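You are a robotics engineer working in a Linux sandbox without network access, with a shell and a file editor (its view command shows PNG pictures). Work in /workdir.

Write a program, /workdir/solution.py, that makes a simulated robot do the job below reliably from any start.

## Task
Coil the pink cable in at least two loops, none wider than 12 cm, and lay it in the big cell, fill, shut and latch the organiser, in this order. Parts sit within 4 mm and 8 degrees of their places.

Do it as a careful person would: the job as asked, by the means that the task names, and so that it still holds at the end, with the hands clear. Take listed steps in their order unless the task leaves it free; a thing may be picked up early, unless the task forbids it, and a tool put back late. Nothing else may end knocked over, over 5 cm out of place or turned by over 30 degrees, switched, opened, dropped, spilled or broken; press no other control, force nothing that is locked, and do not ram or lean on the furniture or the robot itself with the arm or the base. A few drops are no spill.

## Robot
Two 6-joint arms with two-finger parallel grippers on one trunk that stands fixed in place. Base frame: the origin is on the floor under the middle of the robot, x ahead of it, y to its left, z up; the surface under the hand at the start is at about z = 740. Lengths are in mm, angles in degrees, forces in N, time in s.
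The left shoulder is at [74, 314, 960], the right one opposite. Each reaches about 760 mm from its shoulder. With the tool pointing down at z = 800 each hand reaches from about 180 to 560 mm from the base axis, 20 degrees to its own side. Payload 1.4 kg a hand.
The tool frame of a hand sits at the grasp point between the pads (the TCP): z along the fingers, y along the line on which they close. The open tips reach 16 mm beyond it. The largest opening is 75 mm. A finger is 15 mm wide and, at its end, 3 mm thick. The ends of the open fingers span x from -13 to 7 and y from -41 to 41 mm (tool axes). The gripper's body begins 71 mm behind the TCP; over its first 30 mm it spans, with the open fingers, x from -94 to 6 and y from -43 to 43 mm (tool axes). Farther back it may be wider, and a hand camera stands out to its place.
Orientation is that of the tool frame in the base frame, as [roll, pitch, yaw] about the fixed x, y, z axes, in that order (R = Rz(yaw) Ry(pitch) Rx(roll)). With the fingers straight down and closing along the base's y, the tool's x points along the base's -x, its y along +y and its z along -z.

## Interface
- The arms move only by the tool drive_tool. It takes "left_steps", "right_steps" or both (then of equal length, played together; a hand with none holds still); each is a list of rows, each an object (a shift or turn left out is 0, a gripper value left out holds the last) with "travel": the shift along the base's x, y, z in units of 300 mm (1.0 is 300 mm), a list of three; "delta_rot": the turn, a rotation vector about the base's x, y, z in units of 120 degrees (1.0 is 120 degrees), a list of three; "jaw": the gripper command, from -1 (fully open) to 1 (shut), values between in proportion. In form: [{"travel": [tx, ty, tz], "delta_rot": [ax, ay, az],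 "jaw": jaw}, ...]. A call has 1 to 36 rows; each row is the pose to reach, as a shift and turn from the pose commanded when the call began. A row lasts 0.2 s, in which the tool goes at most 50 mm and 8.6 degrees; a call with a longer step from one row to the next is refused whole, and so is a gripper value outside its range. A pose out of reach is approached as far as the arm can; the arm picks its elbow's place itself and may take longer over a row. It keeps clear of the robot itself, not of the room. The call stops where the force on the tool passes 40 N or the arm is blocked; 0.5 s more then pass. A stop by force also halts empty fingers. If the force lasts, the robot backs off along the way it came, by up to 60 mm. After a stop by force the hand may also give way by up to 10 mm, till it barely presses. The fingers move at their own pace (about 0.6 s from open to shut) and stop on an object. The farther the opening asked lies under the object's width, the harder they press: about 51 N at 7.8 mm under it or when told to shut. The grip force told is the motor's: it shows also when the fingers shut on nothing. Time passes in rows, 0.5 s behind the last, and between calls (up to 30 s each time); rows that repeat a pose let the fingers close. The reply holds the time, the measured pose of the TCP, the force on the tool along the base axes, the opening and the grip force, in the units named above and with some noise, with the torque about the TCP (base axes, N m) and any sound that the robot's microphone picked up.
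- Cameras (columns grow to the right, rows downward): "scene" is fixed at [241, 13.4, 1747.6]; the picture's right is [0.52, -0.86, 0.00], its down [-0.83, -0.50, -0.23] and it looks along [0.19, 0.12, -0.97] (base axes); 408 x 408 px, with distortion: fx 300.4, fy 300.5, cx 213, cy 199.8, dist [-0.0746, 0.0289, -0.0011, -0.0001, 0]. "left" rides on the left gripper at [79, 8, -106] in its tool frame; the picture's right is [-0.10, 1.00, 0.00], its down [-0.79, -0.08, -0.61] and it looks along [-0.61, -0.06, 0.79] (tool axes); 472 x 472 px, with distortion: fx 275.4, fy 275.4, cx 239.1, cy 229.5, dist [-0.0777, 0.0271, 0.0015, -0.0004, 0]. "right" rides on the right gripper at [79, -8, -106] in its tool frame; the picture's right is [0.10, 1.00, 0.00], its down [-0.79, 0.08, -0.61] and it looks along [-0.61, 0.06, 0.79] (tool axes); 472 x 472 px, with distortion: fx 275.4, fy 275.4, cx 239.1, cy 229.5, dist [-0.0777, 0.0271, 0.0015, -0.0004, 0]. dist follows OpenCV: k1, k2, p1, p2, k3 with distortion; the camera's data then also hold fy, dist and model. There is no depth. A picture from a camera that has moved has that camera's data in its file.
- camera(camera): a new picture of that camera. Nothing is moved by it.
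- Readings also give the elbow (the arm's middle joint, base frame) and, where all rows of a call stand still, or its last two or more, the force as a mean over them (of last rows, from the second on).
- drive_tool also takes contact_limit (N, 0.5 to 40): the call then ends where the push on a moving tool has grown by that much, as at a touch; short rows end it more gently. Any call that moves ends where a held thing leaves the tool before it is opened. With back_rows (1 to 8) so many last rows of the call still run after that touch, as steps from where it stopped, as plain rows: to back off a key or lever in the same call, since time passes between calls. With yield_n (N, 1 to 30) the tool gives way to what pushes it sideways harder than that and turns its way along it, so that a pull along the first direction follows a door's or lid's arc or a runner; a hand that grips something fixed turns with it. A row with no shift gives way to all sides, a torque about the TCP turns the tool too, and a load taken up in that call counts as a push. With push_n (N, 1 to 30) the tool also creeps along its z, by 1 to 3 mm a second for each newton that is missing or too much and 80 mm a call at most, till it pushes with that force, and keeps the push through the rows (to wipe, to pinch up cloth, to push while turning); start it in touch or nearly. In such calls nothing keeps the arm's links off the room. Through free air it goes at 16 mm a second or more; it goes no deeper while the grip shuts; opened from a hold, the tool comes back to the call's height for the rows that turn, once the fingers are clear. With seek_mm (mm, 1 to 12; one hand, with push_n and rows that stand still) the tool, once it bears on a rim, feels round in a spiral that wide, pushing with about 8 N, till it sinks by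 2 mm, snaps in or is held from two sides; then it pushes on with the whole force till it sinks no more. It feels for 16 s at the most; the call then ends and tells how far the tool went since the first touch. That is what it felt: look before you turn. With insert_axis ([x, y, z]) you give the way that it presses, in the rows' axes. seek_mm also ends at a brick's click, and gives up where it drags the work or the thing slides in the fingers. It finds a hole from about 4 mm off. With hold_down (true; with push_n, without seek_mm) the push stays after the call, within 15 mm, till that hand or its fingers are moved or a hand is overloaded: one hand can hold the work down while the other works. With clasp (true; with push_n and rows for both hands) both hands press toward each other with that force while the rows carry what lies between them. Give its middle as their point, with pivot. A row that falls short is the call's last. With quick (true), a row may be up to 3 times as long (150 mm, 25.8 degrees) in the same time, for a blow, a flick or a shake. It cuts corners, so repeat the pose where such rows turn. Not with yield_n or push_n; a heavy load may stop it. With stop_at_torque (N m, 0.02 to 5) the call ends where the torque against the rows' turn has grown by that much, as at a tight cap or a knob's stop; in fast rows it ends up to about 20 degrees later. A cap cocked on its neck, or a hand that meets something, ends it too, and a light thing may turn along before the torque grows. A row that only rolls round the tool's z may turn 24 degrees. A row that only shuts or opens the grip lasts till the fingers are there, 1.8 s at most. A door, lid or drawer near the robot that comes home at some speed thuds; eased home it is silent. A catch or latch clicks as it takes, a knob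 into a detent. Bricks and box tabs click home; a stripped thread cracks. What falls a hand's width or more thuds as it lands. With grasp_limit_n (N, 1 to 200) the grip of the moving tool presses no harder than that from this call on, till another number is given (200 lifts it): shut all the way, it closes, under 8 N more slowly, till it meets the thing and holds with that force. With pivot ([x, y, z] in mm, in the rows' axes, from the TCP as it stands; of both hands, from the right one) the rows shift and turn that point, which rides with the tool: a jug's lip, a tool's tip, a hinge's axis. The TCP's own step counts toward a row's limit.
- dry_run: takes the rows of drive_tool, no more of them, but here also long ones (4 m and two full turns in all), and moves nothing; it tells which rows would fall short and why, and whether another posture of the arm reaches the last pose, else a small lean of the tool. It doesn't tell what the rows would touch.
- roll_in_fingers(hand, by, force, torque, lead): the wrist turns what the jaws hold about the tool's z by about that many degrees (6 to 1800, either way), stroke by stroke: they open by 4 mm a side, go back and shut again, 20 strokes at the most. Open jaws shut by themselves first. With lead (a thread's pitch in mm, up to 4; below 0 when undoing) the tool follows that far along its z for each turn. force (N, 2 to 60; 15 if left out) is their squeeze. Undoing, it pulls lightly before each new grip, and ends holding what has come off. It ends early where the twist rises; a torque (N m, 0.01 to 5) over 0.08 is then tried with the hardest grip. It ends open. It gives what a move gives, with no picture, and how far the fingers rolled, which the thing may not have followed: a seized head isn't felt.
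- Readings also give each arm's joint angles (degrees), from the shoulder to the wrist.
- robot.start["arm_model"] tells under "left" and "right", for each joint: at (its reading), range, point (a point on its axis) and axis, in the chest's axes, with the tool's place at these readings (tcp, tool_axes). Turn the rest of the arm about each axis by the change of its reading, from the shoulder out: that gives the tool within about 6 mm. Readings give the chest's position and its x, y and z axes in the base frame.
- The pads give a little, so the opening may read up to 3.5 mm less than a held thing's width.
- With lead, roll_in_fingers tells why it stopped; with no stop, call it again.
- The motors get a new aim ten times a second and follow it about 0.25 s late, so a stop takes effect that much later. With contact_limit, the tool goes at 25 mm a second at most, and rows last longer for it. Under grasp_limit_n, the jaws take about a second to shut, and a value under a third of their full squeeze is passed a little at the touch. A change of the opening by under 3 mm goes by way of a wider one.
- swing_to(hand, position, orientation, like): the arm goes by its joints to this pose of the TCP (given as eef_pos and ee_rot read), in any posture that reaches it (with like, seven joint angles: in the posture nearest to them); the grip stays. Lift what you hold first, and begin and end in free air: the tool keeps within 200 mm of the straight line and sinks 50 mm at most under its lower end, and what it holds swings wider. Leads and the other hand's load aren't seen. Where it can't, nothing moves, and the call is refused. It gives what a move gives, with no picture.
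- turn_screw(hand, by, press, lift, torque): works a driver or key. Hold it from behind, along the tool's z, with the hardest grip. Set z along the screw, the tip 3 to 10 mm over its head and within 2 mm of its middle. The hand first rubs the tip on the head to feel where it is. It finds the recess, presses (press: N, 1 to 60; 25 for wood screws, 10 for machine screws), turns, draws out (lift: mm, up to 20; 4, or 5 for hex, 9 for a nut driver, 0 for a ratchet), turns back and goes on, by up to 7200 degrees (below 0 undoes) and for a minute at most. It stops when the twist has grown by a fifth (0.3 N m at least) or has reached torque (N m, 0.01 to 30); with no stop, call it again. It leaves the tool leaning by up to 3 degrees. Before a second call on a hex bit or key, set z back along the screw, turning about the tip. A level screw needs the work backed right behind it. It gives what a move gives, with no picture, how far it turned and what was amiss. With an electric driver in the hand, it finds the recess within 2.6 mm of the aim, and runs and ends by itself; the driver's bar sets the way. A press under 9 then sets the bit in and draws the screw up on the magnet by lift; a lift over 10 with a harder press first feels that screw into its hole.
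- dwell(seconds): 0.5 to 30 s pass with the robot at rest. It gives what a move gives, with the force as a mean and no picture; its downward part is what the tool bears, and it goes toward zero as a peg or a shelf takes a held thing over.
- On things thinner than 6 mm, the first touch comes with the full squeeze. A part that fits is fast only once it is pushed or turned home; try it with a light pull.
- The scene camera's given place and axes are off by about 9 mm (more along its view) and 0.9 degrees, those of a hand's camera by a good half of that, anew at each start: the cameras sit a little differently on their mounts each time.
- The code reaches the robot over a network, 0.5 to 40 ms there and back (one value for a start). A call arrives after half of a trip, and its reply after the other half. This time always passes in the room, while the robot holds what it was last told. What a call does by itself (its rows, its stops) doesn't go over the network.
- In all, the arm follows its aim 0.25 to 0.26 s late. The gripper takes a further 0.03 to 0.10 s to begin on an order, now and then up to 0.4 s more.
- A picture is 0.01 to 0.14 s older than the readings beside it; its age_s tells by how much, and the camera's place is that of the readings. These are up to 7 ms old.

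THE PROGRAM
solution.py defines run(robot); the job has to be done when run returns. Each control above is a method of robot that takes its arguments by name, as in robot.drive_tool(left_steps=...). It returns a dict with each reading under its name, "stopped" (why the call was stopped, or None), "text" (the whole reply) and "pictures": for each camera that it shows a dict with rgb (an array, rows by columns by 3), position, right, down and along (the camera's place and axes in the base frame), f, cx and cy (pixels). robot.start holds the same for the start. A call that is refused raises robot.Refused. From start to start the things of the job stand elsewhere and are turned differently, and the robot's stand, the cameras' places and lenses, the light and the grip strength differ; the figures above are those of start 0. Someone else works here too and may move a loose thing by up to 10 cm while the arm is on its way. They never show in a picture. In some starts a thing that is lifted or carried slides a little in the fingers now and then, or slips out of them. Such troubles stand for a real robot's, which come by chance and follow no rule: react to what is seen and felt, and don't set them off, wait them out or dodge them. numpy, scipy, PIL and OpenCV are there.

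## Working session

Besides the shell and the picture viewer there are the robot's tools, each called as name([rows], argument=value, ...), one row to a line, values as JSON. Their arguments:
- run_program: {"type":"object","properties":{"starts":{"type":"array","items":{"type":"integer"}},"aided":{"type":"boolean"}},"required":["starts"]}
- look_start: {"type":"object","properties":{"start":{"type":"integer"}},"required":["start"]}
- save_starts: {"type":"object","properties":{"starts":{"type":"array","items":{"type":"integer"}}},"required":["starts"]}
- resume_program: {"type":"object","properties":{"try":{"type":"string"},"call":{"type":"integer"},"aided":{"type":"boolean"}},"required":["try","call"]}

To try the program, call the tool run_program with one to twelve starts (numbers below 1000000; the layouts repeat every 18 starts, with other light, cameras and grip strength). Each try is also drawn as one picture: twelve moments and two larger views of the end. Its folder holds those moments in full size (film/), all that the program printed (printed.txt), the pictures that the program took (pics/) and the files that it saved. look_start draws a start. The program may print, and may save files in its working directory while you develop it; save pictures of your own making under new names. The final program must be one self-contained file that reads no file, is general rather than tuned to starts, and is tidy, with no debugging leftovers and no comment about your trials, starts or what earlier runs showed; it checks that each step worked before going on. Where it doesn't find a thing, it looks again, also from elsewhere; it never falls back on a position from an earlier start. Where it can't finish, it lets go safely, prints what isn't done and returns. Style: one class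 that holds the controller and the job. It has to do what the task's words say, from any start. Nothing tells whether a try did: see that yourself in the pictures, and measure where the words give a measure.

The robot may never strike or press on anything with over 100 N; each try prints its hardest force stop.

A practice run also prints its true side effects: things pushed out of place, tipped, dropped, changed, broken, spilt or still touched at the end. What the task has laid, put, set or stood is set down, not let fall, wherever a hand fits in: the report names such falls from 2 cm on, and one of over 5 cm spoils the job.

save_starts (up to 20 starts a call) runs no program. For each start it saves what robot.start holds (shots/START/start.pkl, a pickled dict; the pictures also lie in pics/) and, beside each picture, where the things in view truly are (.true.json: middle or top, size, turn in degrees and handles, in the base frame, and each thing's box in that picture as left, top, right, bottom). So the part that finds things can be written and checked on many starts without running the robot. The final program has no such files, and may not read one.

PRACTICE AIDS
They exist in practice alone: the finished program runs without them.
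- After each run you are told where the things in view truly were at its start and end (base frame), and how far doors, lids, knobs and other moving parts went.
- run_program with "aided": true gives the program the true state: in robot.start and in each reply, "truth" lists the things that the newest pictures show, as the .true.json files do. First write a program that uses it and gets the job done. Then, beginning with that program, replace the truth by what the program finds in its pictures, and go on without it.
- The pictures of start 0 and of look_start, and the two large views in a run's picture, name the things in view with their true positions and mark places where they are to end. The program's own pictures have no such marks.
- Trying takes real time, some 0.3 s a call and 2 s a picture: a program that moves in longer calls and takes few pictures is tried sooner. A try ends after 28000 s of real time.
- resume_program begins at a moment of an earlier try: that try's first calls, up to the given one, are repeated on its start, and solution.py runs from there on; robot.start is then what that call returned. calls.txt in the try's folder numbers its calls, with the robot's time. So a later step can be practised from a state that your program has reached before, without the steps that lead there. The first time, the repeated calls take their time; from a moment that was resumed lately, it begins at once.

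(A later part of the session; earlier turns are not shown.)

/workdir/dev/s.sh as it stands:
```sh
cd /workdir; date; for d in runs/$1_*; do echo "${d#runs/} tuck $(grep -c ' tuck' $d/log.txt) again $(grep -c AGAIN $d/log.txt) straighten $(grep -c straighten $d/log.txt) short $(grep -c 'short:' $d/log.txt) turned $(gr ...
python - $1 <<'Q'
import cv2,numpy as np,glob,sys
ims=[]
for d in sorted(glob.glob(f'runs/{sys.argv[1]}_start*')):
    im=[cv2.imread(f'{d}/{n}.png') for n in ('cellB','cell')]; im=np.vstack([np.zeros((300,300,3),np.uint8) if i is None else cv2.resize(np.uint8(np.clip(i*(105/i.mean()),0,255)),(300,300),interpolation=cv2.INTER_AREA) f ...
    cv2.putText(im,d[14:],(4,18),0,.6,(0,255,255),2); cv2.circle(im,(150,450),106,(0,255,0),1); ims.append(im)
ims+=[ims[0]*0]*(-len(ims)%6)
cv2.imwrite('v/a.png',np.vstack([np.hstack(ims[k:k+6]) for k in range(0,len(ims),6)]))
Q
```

run_program(starts=[3,16,18,23,29,51,45,38,53,14,13,6], aided=true)

```text
start 3: the program ran to its end; ended at 492 s after 395 calls; force stops 0; side effects: guest lead is still touched; picture: runs/068_start3/film.png
truly, at the start (base frame, mm): pink cable middle [344.0, -246.0, 742.0]; big cell top [265.0, 21.0, 742.0], turned -114.0 degrees; guest cable organiser middle [277.0, 52.0, 753.0], turned -114.0 degrees; strapped white cable middle [335.0, 100.0, 752.0], turned -114.0 degrees; strapped white cable middle [334.0, 297.0, 750.0], turned -69.0 degrees; organiser lid middle [398.0, -2.0, 751.0], turned to 188.4 degrees (shut 0.0, open 200.0); wide pink plug middle [473.0, -145.0, 744.0], turned -63.0 degrees; small pink plug middle [500.0, -199.0, 743.0], turned -63.0 degrees; leaflet middle [677.0, 85.0, 873.0], turned -100.0 degrees
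truly, at the end (base frame, mm): pink cable middle [283.0, 295.0, 802.0]; big cell top [303.0, 58.0, 742.0], turned -114.0 degrees; guest cable organiser middle [315.0, 89.0, 753.0], turned -114.0 degrees; strapped white cable middle [373.0, 137.0, 752.0], turned -114.0 degrees; strapped white cable middle [334.0, 297.0, 750.0], turned -69.0 degrees; small pink plug middle [251.0, 168.0, 743.0], turned 14.0 degrees; wide pink plug middle [201.0, 83.0, 746.0], turned -174.0 degrees
truly, parts that move: organiser lid turns from 0 (shut) to 200 (open) degrees: 188.4 at the start, 186.5 to 188.9 on the way, 188.4 at the end; right organiser latch turns from 0 (shut) to 110 (open) degrees: 88 at the start, 88 to 88.3 on the way, 88.3 at the end; left organiser latch turns from 0 (shut) to 110 (open) degrees: 88 at the start, 88 to 88.3 on the way, 88.3 at the end
EXC

start 16: the program ran to its end; ended at 592 s after 457 calls; force stops 0; side effects: none; picture: runs/068_start16/film.png
truly, at the start (base frame, mm): pink cable middle [296.0, -277.0, 742.0]; big cell top [277.0, -73.0, 742.0], turned -86.0 degrees; guest cable organiser middle [273.0, -39.0, 753.0], turned -86.0 degrees; strapped white cable middle [302.0, 29.0, 752.0], turned -86.0 degrees; strapped white cable middle [394.0, 203.0, 750.0], turned 96.0 degrees; small pink plug middle [443.0, -235.0, 743.0], turned -107.0 degrees; organiser lid middle [405.0, -31.0, 751.0], turned to 188.4 degrees (shut 0.0, open 200.0); wide pink plug middle [461.0, -178.0, 744.0], turned -107.0 degrees; leaflet middle [674.0, -143.0, 873.0], turned -79.0 degrees
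truly, at the end (base frame, mm): pink cable middle [305.0, -75.0, 749.0]; big cell top [323.0, -74.0, 742.0], turned -94.0 degrees; guest cable organiser middle [324.0, -41.0, 753.0], turned -94.0 degrees; strapped white cable middle [361.0, 24.0, 752.0], turned -93.0 degrees; strapped white cable middle [298.0, 29.0, 752.0], turned -93.0 degrees; small pink plug middle [340.0, -133.0, 748.0], turned -113.0 degrees; wide pink plug middle [296.0, -120.0, 748.0], turned 120.0 degrees; right organiser latch middle [256.0, -92.0, 764.0], turned to 0.0 degrees (shut 0.0, open 110.0); organiser lid middle [326.0, -41.0, 773.0], turned to -0.0 degrees (shut 0.0, open 200.0)
truly, parts that move: organiser lid turns from 0 (shut) to 200 (open) degrees: 188.4 at the start, -0 to 189.8 on the way, -0 at the end; left organiser latch turns from 0 (shut) to 110 (open) degrees: 88 at the start, -0 to 88.4 on the way, 0 at the end; right organiser latch turns from 0 (shut) to 110 (open) degrees: 88 at the start, 0 to 88.4 on the way, 0 at the end

start 18: the program ran to its end; ended at 530 s after 390 calls; force stops 0; side effects: none; picture: runs/068_start18/film.png
truly, at the start (base frame, mm): pink cable middle [443.0, -170.0, 742.0]; big cell top [400.0, 95.0, 742.0], turned -81.0 degrees; guest cable organiser middle [393.0, 128.0, 753.0], turned -81.0 degrees; strapped white cable middle [416.0, 199.0, 752.0], turned -81.0 degrees; strapped white cable middle [454.0, 375.0, 750.0], turned -124.0 degrees; wide pink plug middle [600.0, -126.0, 744.0], turned -85.0 degrees; organiser lid middle [524.0, 148.0, 751.0], turned to 188.4 degrees (shut 0.0, open 200.0)
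truly, at the end (base frame, mm): pink cable middle [381.0, 101.0, 750.0]; big cell top [391.0, 92.0, 742.0], turned -89.0 degrees; guest cable organiser middle [388.0, 126.0, 753.0], turned -89.0 degrees; strapped white cable middle [418.0, 195.0, 752.0], turned -88.0 degrees; strapped white cable middle [355.0, 192.0, 752.0], turned -91.0 degrees; left organiser latch middle [323.0, 180.0, 764.0], turned to 0.0 degrees (shut 0.0, open 110.0); organiser lid middle [390.0, 126.0, 773.0], turned to -0.0 degrees (shut 0.0, open 200.0); right organiser latch middle [325.0, 68.0, 764.0], turned to 0.0 degrees (shut 0.0, open 110.0); wide pink plug middle [355.0, 60.0, 750.0], turned 94.0 degrees; small pink plug middle [337.0, 39.0, 753.0], turned 174.0 degrees
truly, parts that move: organiser lid turns from 0 (shut) to 200 (open) degrees: 188.4 at the start, -0 to 188.4 on the way, -0 at the end; left organiser latch turns from 0 (shut) to 110 (open) degrees: 88 at the start, -0 to 88.5 on the way, 0 at the end; right organiser latch turns from 0 (shut) to 110 (open) degrees: 88 at the start, -0 to 88.5 on the way, 0 at the end

start 23: the program ran to its end; ended at 903 s after 701 calls; force stops 0; side effects: none; picture: runs/068_start23/film.png
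truly, at the start (base frame, mm): pink cable middle [343.0, -236.0, 742.0]; big cell top [258.0, -6.0, 742.0], turned -67.0 degrees; guest cable organiser middle [243.0, 24.0, 753.0], turned -67.0 degrees; strapped white cable middle [248.0, 99.0, 752.0], turned -67.0 degrees; strapped white cable middle [244.0, 220.0, 750.0], turned -149.0 degrees; organiser lid middle [365.0, 75.0, 751.0], turned to 188.4 degrees (shut 0.0, open 200.0); small pink plug middle [509.0, -220.0, 743.0], turned -103.0 degrees; wide pink plug middle [523.0, -162.0, 744.0], turned -103.0 degrees
truly, at the end (base frame, mm): pink cable middle [330.0, -37.0, 759.0]; big cell top [311.0, 6.0, 742.0], turned -78.0 degrees; guest cable organiser middle [302.0, 38.0, 753.0], turned -78.0 degrees; strapped white cable middle [320.0, 110.0, 752.0], turned -76.0 degrees; strapped white cable middle [244.0, 220.0, 750.0], turned -149.0 degrees; small pink plug middle [497.0, -143.0, 745.0], turned -64.0 degrees; wide pink plug middle [343.0, 55.0, 746.0], turned 129.0 degrees
truly, parts that move: organiser lid turns from 0 (shut) to 200 (open) degrees: 188.4 at the start, 182 to 188.4 on the way, 188.4 at the end; left organiser latch turns from 0 (shut) to 110 (open) degrees: 88 at the start, 88 to 88.8 on the way, 88.8 at the end; right organiser latch turns from 0 (shut) to 110 (open) degrees: 88 at the start, 88 to 88.8 on the way, 88.8 at the end
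EXC

start 29: the program ran to its end; ended at 474 s after 399 calls; force stops 0; side effects: guest lead is still touched; picture: runs/068_start29/film.png
truly, at the start (base frame, mm): pink cable middle [318.0, -271.0, 742.0]; big cell top [419.0, -26.0, 742.0], turned -69.0 degrees; guest cable organiser middle [405.0, 4.0, 753.0], turned -69.0 degrees; strapped white cable middle [413.0, 79.0, 752.0], turned -69.0 degrees; strapped white cable middle [382.0, 204.0, 750.0], turned -165.0 degrees; wide pink plug middle [417.0, -241.0, 744.0], turned -120.0 degrees; small pink plug middle [387.0, -293.0, 743.0], turned -120.0 degrees; organiser lid middle [529.0, 51.0, 751.0], turned to 188.4 degrees (shut 0.0, open 200.0); leaflet middle [721.0, -126.0, 873.0], turned -91.0 degrees
truly, at the end (base frame, mm): pink cable middle [298.0, 350.0, 803.0]; big cell top [399.0, 101.0, 742.0], turned -39.0 degrees; guest cable organiser middle [372.0, 120.0, 753.0], turned -39.0 degrees; strapped white cable middle [341.0, 188.0, 752.0], turned -39.0 degrees; strapped white cable middle [334.0, 263.0, 750.0], turned -129.0 degrees; organiser lid middle [455.0, 223.0, 751.0], turned to 188.4 degrees (shut 0.0, open 200.0); small pink plug middle [228.0, 142.0, 748.0], turned 61.0 degrees
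truly, parts that move: organiser lid turns from 0 (shut) to 200 (open) degrees: 188.4 at the start, 186.5 to 189.1 on the way, 188.4 at the end; left organiser latch turns from 0 (shut) to 110 (open) degrees: 88 at the start, 88 to 88 on the way, 88 at the end; right organiser latch turns from 0 (shut) to 110 (open) degrees: 88 at the start, 88 to 94.4 on the way, 91.4 at the end
EXC

start 51: the program ran to its end; ended at 768 s after 603 calls; force stops 0; side effects: none; picture: runs/068_start51/film.png
truly, at the start (base frame, mm): pink cable middle [292.0, -224.0, 742.0]; big cell top [261.0, 31.0, 742.0], turned -111.0 degrees; guest cable organiser middle [271.0, 63.0, 753.0], turned -111.0 degrees; strapped white cable middle [326.0, 114.0, 752.0], turned -111.0 degrees; strapped white cable middle [340.0, 268.0, 750.0], turned -114.0 degrees; organiser lid middle [394.0, 16.0, 751.0], turned to 188.4 degrees (shut 0.0, open 200.0); leaflet middle [650.0, 174.0, 873.0], turned -87.0 degrees; wide pink plug middle [454.0, -205.0, 744.0], turned -94.0 degrees; small pink plug middle [450.0, -265.0, 743.0], turned -94.0 degrees
truly, at the end (base frame, mm): pink cable middle [236.0, 19.0, 750.0]; big cell top [221.0, 24.0, 742.0], turned -50.0 degrees; guest cable organiser middle [198.0, 48.0, 753.0], turned -50.0 degrees; strapped white cable middle [181.0, 120.0, 752.0], turned -64.0 degrees; strapped white cable middle [340.0, 268.0, 750.0], turned -114.0 degrees; left organiser latch middle [318.0, 223.0, 743.0], turned to 88.5 degrees (shut 0.0, open 110.0); organiser lid middle [299.0, 133.0, 751.0], turned to 188.4 degrees (shut 0.0, open 200.0); right organiser latch middle [391.0, 138.0, 743.0], turned to 88.6 degrees (shut 0.0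, open 110.0)
truly, parts that move: organiser lid turns from 0 (shut) to 200 (open) degrees: 188.4 at the start, 188.2 to 190.7 on the way, 188.4 at the end; right organiser latch turns from 0 (shut) to 110 (open) degrees: 88 at the start, 88 to 88.6 on the way, 88.6 at the end; left organiser latch turns from 0 (shut) to 110 (open) degrees: 88 at the start, 88 to 88.5 on the way, 88.5 at the end
EXC

start 45: the program ran to its end; ended at 929 s after 688 calls; force stops 0; side effects: none; picture: runs/068_start45/film.png
truly, at the start (base frame, mm): pink cable middle [312.0, -261.0, 742.0]; big cell top [240.0, 100.0, 742.0], turned -124.0 degrees; guest cable organiser middle [258.0, 129.0, 753.0], turned -124.0 degrees; strapped white cable middle [323.0, 166.0, 752.0], turned -124.0 degrees; strapped white cable middle [354.0, 325.0, 750.0], turned 33.0 degrees; right organiser latch middle [396.0, -33.0, 743.0], turned to 88.0 degrees (shut 0.0, open 110.0); organiser lid middle [367.0, 55.0, 751.0], turned to 188.4 degrees (shut 0.0, open 200.0); wide pink plug middle [452.0, -177.0, 744.0], turned -70.0 degrees; small pink plug middle [472.0, -233.0, 743.0], turned -70.0 degrees; leaflet middle [689.0, 101.0, 873.0], turned -90.0 degrees
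truly, at the end (base frame, mm): pink cable middle [343.0, 148.0, 755.0]; big cell top [300.0, 108.0, 742.0], turned -124.0 degrees; guest cable organiser middle [317.0, 137.0, 753.0], turned -124.0 degrees; strapped white cable middle [383.0, 173.0, 752.0], turned -124.0 degrees; strapped white cable middle [354.0, 325.0, 750.0], turned 33.0 degrees; small pink plug middle [233.0, 106.0, 753.0], turned 179.0 degrees; organiser lid middle [426.0, 63.0, 751.0], turned to 188.4 degrees (shut 0.0, open 200.0)
truly, parts that move: right organiser latch turns from 0 (shut) to 110 (open) degrees: 88 at the start, 88 to 88.8 on the way, 88.8 at the end; organiser lid turns from 0 (shut) to 200 (open) degrees: 188.4 at the start, 186.6 to 189.9 on the way, 188.4 at the end; left organiser latch turns from 0 (shut) to 110 (open) degrees: 88 at the start, 88 to 88.7 on the way, 88.7 at the end
EXC

start 38: the program ran to its end; ended at 642 s after 524 calls; force stops 0; side effects: none; picture: runs/068_start38/film.png
truly, at the start (base frame, mm): pink cable middle [352.0, -336.0, 742.0]; big cell top [382.0, 11.0, 742.0], turned -81.0 degrees; guest cable organiser middle [375.0, 43.0, 753.0], turned -81.0 degrees; strapped white cable middle [397.0, 115.0, 752.0], turned -81.0 degrees; strapped white cable middle [335.0, 274.0, 750.0], turned -89.0 degrees; organiser lid middle [505.0, 65.0, 751.0], turned to 188.4 degrees (shut 0.0, open 200.0); wide pink plug middle [490.0, -249.0, 744.0], turned -68.0 degrees; small pink plug middle [512.0, -305.0, 743.0], turned -68.0 degrees; leaflet middle [709.0, -5.0, 873.0], turned -105.0 degrees
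truly, at the end (base frame, mm): pink cable middle [430.0, 12.0, 752.0]; big cell top [382.0, 10.0, 742.0], turned -81.0 degrees; guest cable organiser middle [375.0, 43.0, 753.0], turned -81.0 degrees; strapped white cable middle [335.0, 274.0, 750.0], turned -89.0 degrees
truly, parts that move: organiser lid turns from 0 (shut) to 200 (open) degrees: 188.4 at the start, 188.4 to 188.4 on the way, 188.4 at the end; left organiser latch turns from 0 (shut) to 110 (open) degrees: 88 at the start, 88 to 88.4 on the way, 88.4 at the end; right organiser latch turns from 0 (shut) to 110 (open) degrees: 88 at the start, 88 to 88.4 on the way, 88.4 at the end
EXC

start 53: the program ran to its end; ended at 529 s after 397 calls; force stops 0; side effects: none; picture: runs/068_start53/film.png
truly, at the start (base frame, mm): pink cable middle [342.0, -210.0, 742.0]; big cell top [306.0, 34.0, 742.0], turned -86.0 degrees; guest cable organiser middle [302.0, 67.0, 753.0], turned -86.0 degrees; strapped white cable middle [331.0, 136.0, 752.0], turned -86.0 degrees; strapped white cable middle [389.0, 298.0, 750.0], turned 56.0 degrees; organiser lid middle [434.0, 76.0, 751.0], turned to 188.4 degrees (shut 0.0, open 200.0); small pink plug middle [478.0, -299.0, 743.0], turned -113.0 degrees; leaflet middle [694.0, -37.0, 873.0], turned -86.0 degrees
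truly, at the end (base frame, mm): pink cable middle [364.0, 48.0, 751.0]; big cell top [378.0, 46.0, 742.0], turned -84.0 degrees; guest cable organiser middle [372.0, 79.0, 753.0], turned -84.0 degrees; strapped white cable middle [398.0, 149.0, 752.0], turned -85.0 degrees; strapped white cable middle [335.0, 145.0, 752.0], turned -85.0 degrees; left organiser latch middle [301.0, 128.0, 768.0], turned to 16.0 degrees (shut 0.0, open 110.0); organiser lid middle [374.0, 79.0, 775.0], turned to 1.7 degrees (shut 0.0, open 200.0)
truly, parts that move: organiser lid turns from 0 (shut) to 200 (open) degrees: 188.4 at the start, 1.2 to 188.5 on the way, 1.7 at the end; left organiser latch turns from 0 (shut) to 110 (open) degrees: 88 at the start, 11.5 to 88.4 on the way, 16 at the end; right organiser latch turns from 0 (shut) to 110 (open) degrees: 88 at the start, 12.2 to 88.4 on the way, 16 at the end

start 14: the program ran to its end; ended at 593 s after 419 calls; force stops 0; side effects: none; picture: runs/068_start14/film.png
truly, at the start (base frame, mm): pink cable middle [286.0, -313.0, 742.0]; big cell top [257.0, -89.0, 742.0], turned -94.0 degrees; guest cable organiser middle [257.0, -56.0, 753.0], turned -94.0 degrees; strapped white cable middle [295.0, 8.0, 752.0], turned -94.0 degrees; strapped white cable middle [378.0, 288.0, 750.0], turned 118.0 degrees; wide pink plug middle [380.0, -243.0, 744.0], turned -87.0 degrees; small pink plug middle [384.0, -303.0, 743.0], turned -87.0 degrees; organiser lid middle [389.0, -65.0, 751.0], turned to 188.4 degrees (shut 0.0, open 200.0); leaflet middle [657.0, -172.0, 873.0], turned -100.0 degrees
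truly, at the end (base frame, mm): pink cable middle [290.0, -86.0, 749.0]; big cell top [296.0, -86.0, 742.0], turned -96.0 degrees; guest cable organiser middle [297.0, -53.0, 753.0], turned -96.0 degrees; strapped white cable middle [336.0, 10.0, 752.0], turned -95.0 degrees; strapped white cable middle [272.0, 20.0, 752.0], turned -96.0 degrees; small pink plug middle [333.0, -146.0, 752.0], turned -111.0 degrees; wide pink plug middle [323.0, -132.0, 746.0], turned 163.0 degrees; right organiser latch middle [228.0, -102.0, 764.0], turned to 0.0 degrees (shut 0.0, open 110.0); organiser lid middle [299.0, -53.0, 773.0], turned to -0.0 degrees (shut 0.0, open 200.0)
truly, parts that move: organiser lid turns from 0 (shut) to 200 (open) degrees: 188.4 at the start, -0 to 190.5 on the way, -0 at the end; left organiser latch turns from 0 (shut) to 110 (open) degrees: 88 at the start, -0 to 88.4 on the way, 0 at the end; right organiser latch turns from 0 (shut) to 110 (open) degrees: 88 at the start, -0 to 88.4 on the way, 0 at the end

start 13: the program ran to its end; ended at 785 s after 623 calls; force stops 0; side effects: none; picture: runs/068_start13/film.png
truly, at the start (base frame, mm): pink cable middle [277.0, -136.0, 742.0]; big cell top [363.0, 90.0, 742.0], turned -100.0 degrees; guest cable organiser middle [366.0, 123.0, 753.0], turned -100.0 degrees; strapped white cable middle [410.0, 183.0, 752.0], turned -100.0 degrees; strapped white cable middle [439.0, 411.0, 750.0], turned 117.0 degrees; small pink plug middle [364.0, -117.0, 743.0], turned -127.0 degrees; wide pink plug middle [401.0, -70.0, 744.0], turned -127.0 degrees; organiser lid middle [497.0, 101.0, 751.0], turned to 188.4 degrees (shut 0.0, open 200.0)
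truly, at the end (base frame, mm): pink cable middle [392.0, 64.0, 756.0]; big cell top [358.0, 76.0, 742.0], turned -96.0 degrees; guest cable organiser middle [360.0, 109.0, 753.0], turned -96.0 degrees; strapped white cable middle [400.0, 173.0, 752.0], turned -96.0 degrees; strapped white cable middle [439.0, 411.0, 750.0], turned 117.0 degrees; wide pink plug middle [501.0, -106.0, 747.0], turned -169.0 degrees; organiser lid middle [491.0, 96.0, 751.0], turned to 188.4 degrees (shut 0.0, open 200.0)
truly, parts that move: organiser lid turns from 0 (shut) to 200 (open) degrees: 188.4 at the start, 188.4 to 188.4 on the way, 188.4 at the end; right organiser latch turns from 0 (shut) to 110 (open) degrees: 88 at the start, 88 to 88.8 on the way, 88.8 at the end; left organiser latch turns from 0 (shut) to 110 (open) degrees: 88 at the start, 88 to 88.8 on the way, 88.8 at the end
EXC

start 6: the program ran to its end; ended at 511 s after 383 calls; force stops 0; side effects: none; picture: runs/068_start6/film.png
truly, at the start (base frame, mm): pink cable middle [392.0, -352.0, 742.0]; big cell top [322.0, -91.0, 742.0], turned -100.0 degrees; guest cable organiser middle [327.0, -58.0, 753.0], turned -100.0 degrees; strapped white cable middle [371.0, 2.0, 752.0], turned -100.0 degrees; strapped white cable middle [527.0, 115.0, 750.0], turned 58.0 degrees; organiser lid middle [457.0, -82.0, 751.0], turned to 188.4 degrees (shut 0.0, open 200.0); wide pink plug middle [545.0, -359.0, 744.0], turned -122.0 degrees; small pink plug middle [513.0, -410.0, 743.0], turned -122.0 degrees
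truly, at the end (base frame, mm): pink cable middle [319.0, -100.0, 747.0]; big cell top [325.0, -103.0, 742.0], turned -107.0 degrees; guest cable organiser middle [333.0, -70.0, 753.0], turned -107.0 degrees; strapped white cable middle [383.0, -15.0, 752.0], turned -106.0 degrees; strapped white cable middle [323.0, 3.0, 752.0], turned -109.0 degrees; small pink plug middle [339.0, -165.0, 747.0], turned -137.0 degrees; wide pink plug middle [354.0, -157.0, 748.0], turned -149.0 degrees; right organiser latch middle [256.0, -105.0, 764.0], turned to 0.0 degrees (shut 0.0, open 110.0); organiser lid middle [335.0, -71.0, 773.0], turned to -0.0 degrees (shut 0.0, open 200.0)
truly, parts that move: organiser lid turns from 0 (shut) to 200 (open) degrees: 188.4 at the start, -0 to 188.4 on the way, -0 at the end; left organiser latch turns from 0 (shut) to 110 (open) degrees: 88 at the start, 0 to 88.4 on the way, 0 at the end; right organiser latch turns from 0 (shut) to 110 (open) degrees: 88 at the start, 0 to 88.5 on the way, 0 at the end
```

```bash
sh /workdir/dev/s.sh 068
```

```text
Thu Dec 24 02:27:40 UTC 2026
068_start13 tuck 0 again 3 straighten 6 short 1 turned 263   <run_path>.Job.Failed: the pink cable does not lie coiled in the big cell
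068_start14 tuck 0 again 0 straighten 0 short 0 turned 238 258  444.6 COILED 593.5 DONE
068_start16 tuck 0 again 0 straighten 2 short 0 turned 237 259  455.4 COILED 591.9 DONE
068_start18 tuck 1 again 0 straighten 0 short 0 turned 220 280 218  411.3 COILED 529.8 DONE
068_start23 tuck 2 again 3 straighten 3 short 2 turned 268 198 171 173 176 176 183 183   <run_path>.Job.Failed: the pink cable does not lie coiled in the big cell
068_start29 tuck 0 again 3 straighten 0 short 0 turned   <run_path>.Job.Failed: the pink cable does not lie coiled in the big cell
068_start3 tuck 0 again 3 straighten 0 short 0 turned   <run_path>.Job.Failed: the pink cable does not lie coiled in the big cell
068_start38 tuck 0 again 3 straighten 3 short 0 turned 273   <run_path>.Job.Failed: the pink cable does not lie coiled in the big cell
068_start45 tuck 0 again 3 straighten 3 short 4 turned 265   <run_path>.Job.Failed: the pink cable does not lie coiled in the big cell
068_start51 tuck 7 again 2 straighten 0 short 0 turned 270 235   <run_path>.Job.Failed: the pink cable does not lie coiled in the big cell
068_start53 tuck 0 again 0 straighten 0 short 0 turned 262 226  320.5 COILED 528.8 DONE
068_start6 tuck 0 again 0 straighten 0 short 0 turned 274 244  366.5 COILED 511.0 DONE[ WARN:0@0.006] global loadsave.cpp:275 findDecoder imread_('runs/068_start13/cellB.png'): can't open/read file: check file path/integrity
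[ WARN:0@0.006] global loadsave.cpp:275 findDecoder imread_('runs/068_start13/cell.png'): can't open/read file: check file path/integrity
[ WARN:0@0.035] global loadsave.cpp:275 findDecoder imread_('runs/068_start23/cell.png'): can't open/read file: check file path/integrity
[ WARN:0@0.037] global loadsave.cpp:275 findDecoder imread_('runs/068_start29/cellB.png'): can't open/read file: check file path/integrity
[ WARN:0@0.037] global loadsave.cpp:275 findDecoder imread_('runs/068_start29/cell.png'): can't open/read file: check file path/integrity
[ WARN:0@0.037] global loadsave.cpp:275 findDecoder imread_('runs/068_start3/cellB.png'): can't open/read file: check file path/integrity
[ WARN:0@0.037] global loadsave.cpp:275 findDecoder imread_('runs/068_start3/cell.png'): can't open/read file: check file path/integrity
[ WARN:0@0.039] global loadsave.cpp:275 findDecoder imread_('runs/068_start38/cell.png'): can't open/read file: check file path/integrity
[ WARN:0@0.041] global loadsave.cpp:275 findDecoder imread_('runs/068_start45/cellB.png'): can't open/read file: check file path/integrity
[ WARN:0@0.041] global loadsave.cpp:275 findDecoder imread_('runs/068_start45/cell.png'): can't open/read file: check file path/integrity
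```

View /workdir/v/a.png

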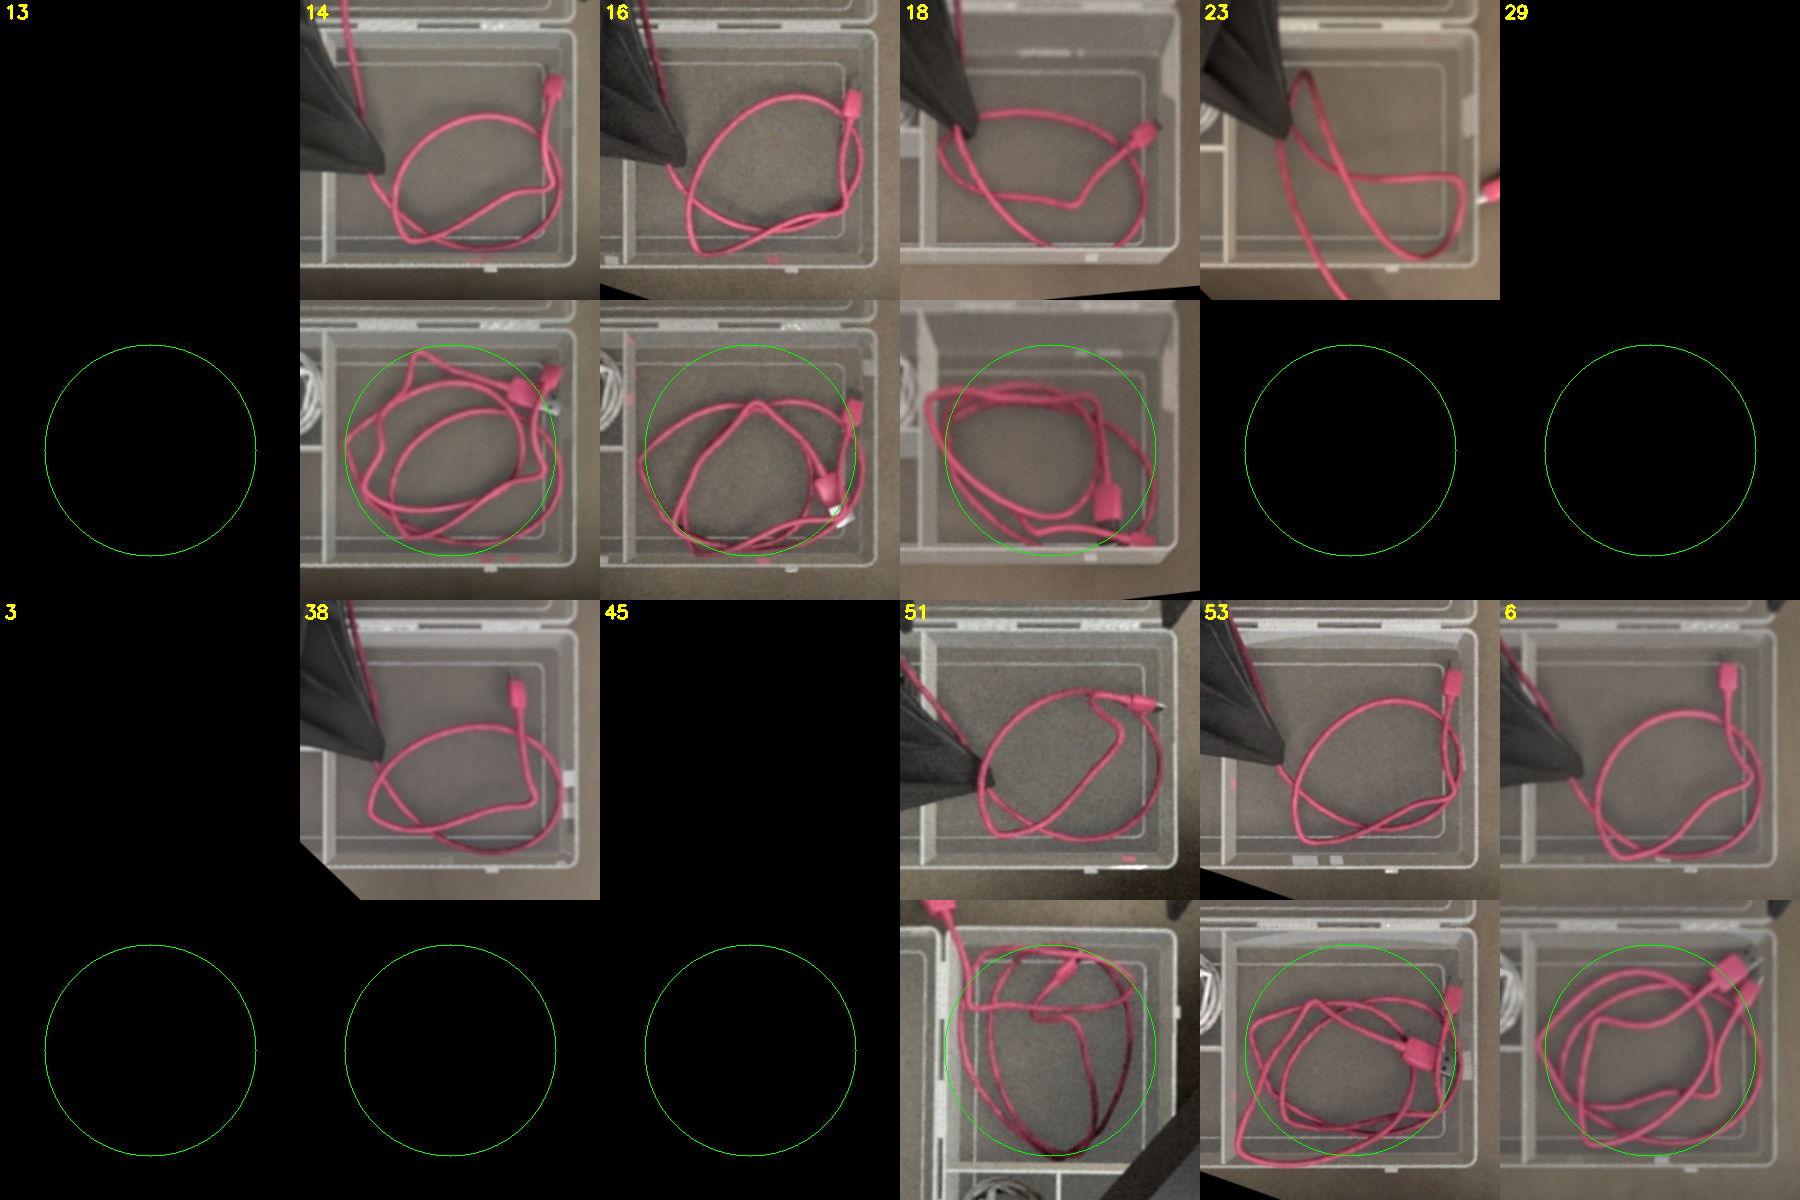

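```bash
cd /workdir; for n in 3 29 13 38 45 23; do echo "== $n"; grep -v -e ' pinch [lr]' -e '^  ' -e 'sweep \[\]' -e ' box ' -e relocate -e ' plug ' -e ' spy' -e ' cable \[' -e room -e laid runs/068_start$n/log.txt | sed 's/, /,/g; s/  */ /g; s/array//g' | cut -c1-85 | awk '{print} /AGAIN/{exit}' | tail -21; done; python - <<'Q'
import cv2,numpy as np,sys
I=[cv2.imread(f'runs/068_start{n}/tiles.png')[:h] for n,h in ((3,160),(29,160),(13,320),(38,320),(45,320),(23,320))]
cv2.imwrite('v/a.png',np.vstack([np.vstack([i,np.full((4,i.shape[1],3),255,np.uint8)]) for i in I if i is not None]))
Q
```

```text
== 3
101.9 grip [ 159. -163.] 28 yaw 28 0 14.4
125.9 left grip (0,([ -8.3,-234.5]),([-91.,-91., 24.]))
136.6 holds left 8.2 29 0.0
212.6 left grip (-72,([-73.5,210.3]),([ 27., 42.,-12.]))
215.9 strand left [207.4 272.1] 27 0.04 [207.4 272.1 813. ]
245.0 AGAIN the middle of the pink cable could not be gripped
== 29
89.2 grip [ 9. -214.] -27 yaw -27 0 14.3
89.2 sweep [(43,-40,-16),(27,-40,-16),(10,-40,-16)] (-27,-8,-8) (-90,0,0)
115.0 left grip (0,([ -53.1,-133.4]),([ 54.,234., 24.]))
121.1 strand right [ 357.1 -145.7] 54 0.61 [ 366.4 -156.2 743. ]
132.1 holds left 8.0 23 0.0
233.1 AGAIN the middle of the pink cable could not be gripped
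== 13
67.3 grip [ 31. -159.] -37 yaw -37 0 14.4
67.3 sweep [(60,-32,-40),(43,-32,-40),(27,-24,-40),(10,-32,-32)] (-37,-8,-8) (-90,0,0
94.5 left grip (0,([ -61.3,-166.3]),([ 66.,246., 0.]))
101.2 strand right [292.2 -76. ] 66 0.66 [291.3 -75.5 748. ]
111.9 holds left 10.0 52 1.1
132.4 left grip (0,([-14.7, 2.3]),([ 31., 31.,-12.]))
136.4 strand left [339.2 92.1] 31 0.64 [337.3 94.4 773. ]
143.0 holds left 10.0 54 1.5
147.4 strand right [396.1 -56. ] 37 0.64 [401.6 -64.4 743. ]
179.4 grip [ 169. -198.] -89 yaw -89 0 14.4
183.5 anchored {-1: 400.0,1: 455.0}
202.3 tail 44 [ 3. -313.] -118 yaw -118 -24 30 1.5
208.6 taut 462 455
227.9 tail 124 [ -37. -287.] -42 yaw -42 0 30 1.1
233.1 taut 456 457
262.7 tail 80 [ 41. -160.] 77 yaw -89 -12 30 1.5
262.7 stroke 1 turned 263 can 525
264.9 holds right 8.2 33 1.5
267.4 hook [ -6. -29.] [ 76. -70.] [-20. 16.] 0
275.8 AGAIN the left hand cannot hold the cable over the big cell
== 38
342.0 straighten None
345.1 no tail grip 80.0 [57.9 23.4] 30 1.0
347.9 no tail grip 80.0 [58. 24.2] 30 1.0
351.0 no stance [448.2 -63.7] -142.69946320516055
351.0 straighten None
354.1 no tail grip 80.0 [52.1 25.1] 30 1.0
357.0 no tail grip 80.0 [59.2 23.1] 30 1.0
360.1 no stance [447.3 -63.8] -143.7451932380168
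360.1 straighten None
363.1 no tail grip 80.0 [53.7 24.6] 30 1.0
383.0 no stance [446. -64.8] 160.11024799379643
392.5 left grip None
395.3 no stance [448. -65.8] 19.75127301908122
404.9 left grip (-32,([50.2,-3. ]),([-48.,-33., 24.]))
409.3 strand left [427.5 1.8] -48 0.54 [430. 3.5 768. ]
415.9 holds left 7.2 1 0.0
431.7 no stance [446.2 -64.2] -175.59866387383445
441.3 left grip (-132,([ 70.2,-96. ]),([-106., -91., 24.]))
448.8 strand right [447.4 -91.5] -106 0.68 [446.4 -91.1 760.5]
457.4 holds left 11.7 65 1.1
519.0 AGAIN the middle of the pink cable could not be gripped
== 45
106.4 sweep [(60,-24,-40),(43,-16,-40)] (21,-8,-8) (-90,0,0)
130.9 left grip (0,([ -13.9,-162.7]),([ 83.,263., 0.]))
135.6 strand left [273.4 -56.4] 83 0.66 [274.4 -56.6 755.5]
142.6 holds left 10.2 64 0.9
162.9 left grip (0,([ 9.5,13.7]),([ 48., 48.,-12.]))
166.7 strand left [297.5 119.5] 48 0.66 [293.8 122.9 770.5]
174.4 holds left 10.0 43 1.4
178.5 strand right [ 373. -137.9] 6 0.64 [ 372.8 -136.9 743. ]
194.5 anchor 55 42.0 -8 -12
209.1 grip [ 182. -197.] -55 yaw -55 0 14.5
213.4 anchored {-1: 400.0,1: 455.0}
213.4 anchor 55 42.0 -8 -12
228.0 tail 40 [ 39. -313.] -82 yaw -82 0 30 1.2
233.4 taut 472 455
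252.8 tail 124 [ -45. -294.] -68 yaw -68 0 30 1.7
255.8 taut 446 467
282.6 tail 80 [ 30. -228.] 58 yaw -87 0 30 1.2
282.6 stroke 1 turned 265 can 533
285.4 holds right 12.2 110 1.2
287.8 hook [ 5. -29.] [ 85. -92.] [-4. 20.] 20
295.7 AGAIN the left hand cannot hold the cable over the big cell
== 23
738.2 no stance [324.7 -97.5] 163.12477899304596
738.2 straighten None
742.1 no tail
769.3 grip [35. 79.] 49 yaw 49 12 0.0
770.2 short: 46 []
771.2 short: 57 []
780.8 left grip (16,([-54.2, 15.7]),([-137.,-152., 24.]))
785.6 strand left [251.6 12.1] -137 0.61 [251.2 13. 788. ]
793.1 holds left 14.0 205 0.0
816.6 left grip (-172,([ 42.1,-69.8]),([21.,21., 0.]))
823.3 strand right [348. -73.8] 21 0.68 [351.9 -80.8 745.5]
834.4 no stance [338.4 45.3] -6.700550302812688
843.3 left grip None
846.4 no stance [339.3 45. ] -7.01312377691792
855.5 left grip (-164,([ 38.2,-71.5]),([28.,13., 0.]))
862.2 strand right [344. -75.] 28 0.68 [348.2 -83. 745.5]
873.2 no stance [340. 47.1] -7.7081350797829105
882.2 left grip (-168,([ 40.,-71.]),([23., 8., 0.]))
888.9 strand right [346. -75.3] 23 0.69 [349.1 -81.6 743. ]
899.9 no stance [337. 43.8] -7.042944112891658
899.9 AGAIN the middle of the pink cable could not be gripped
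```

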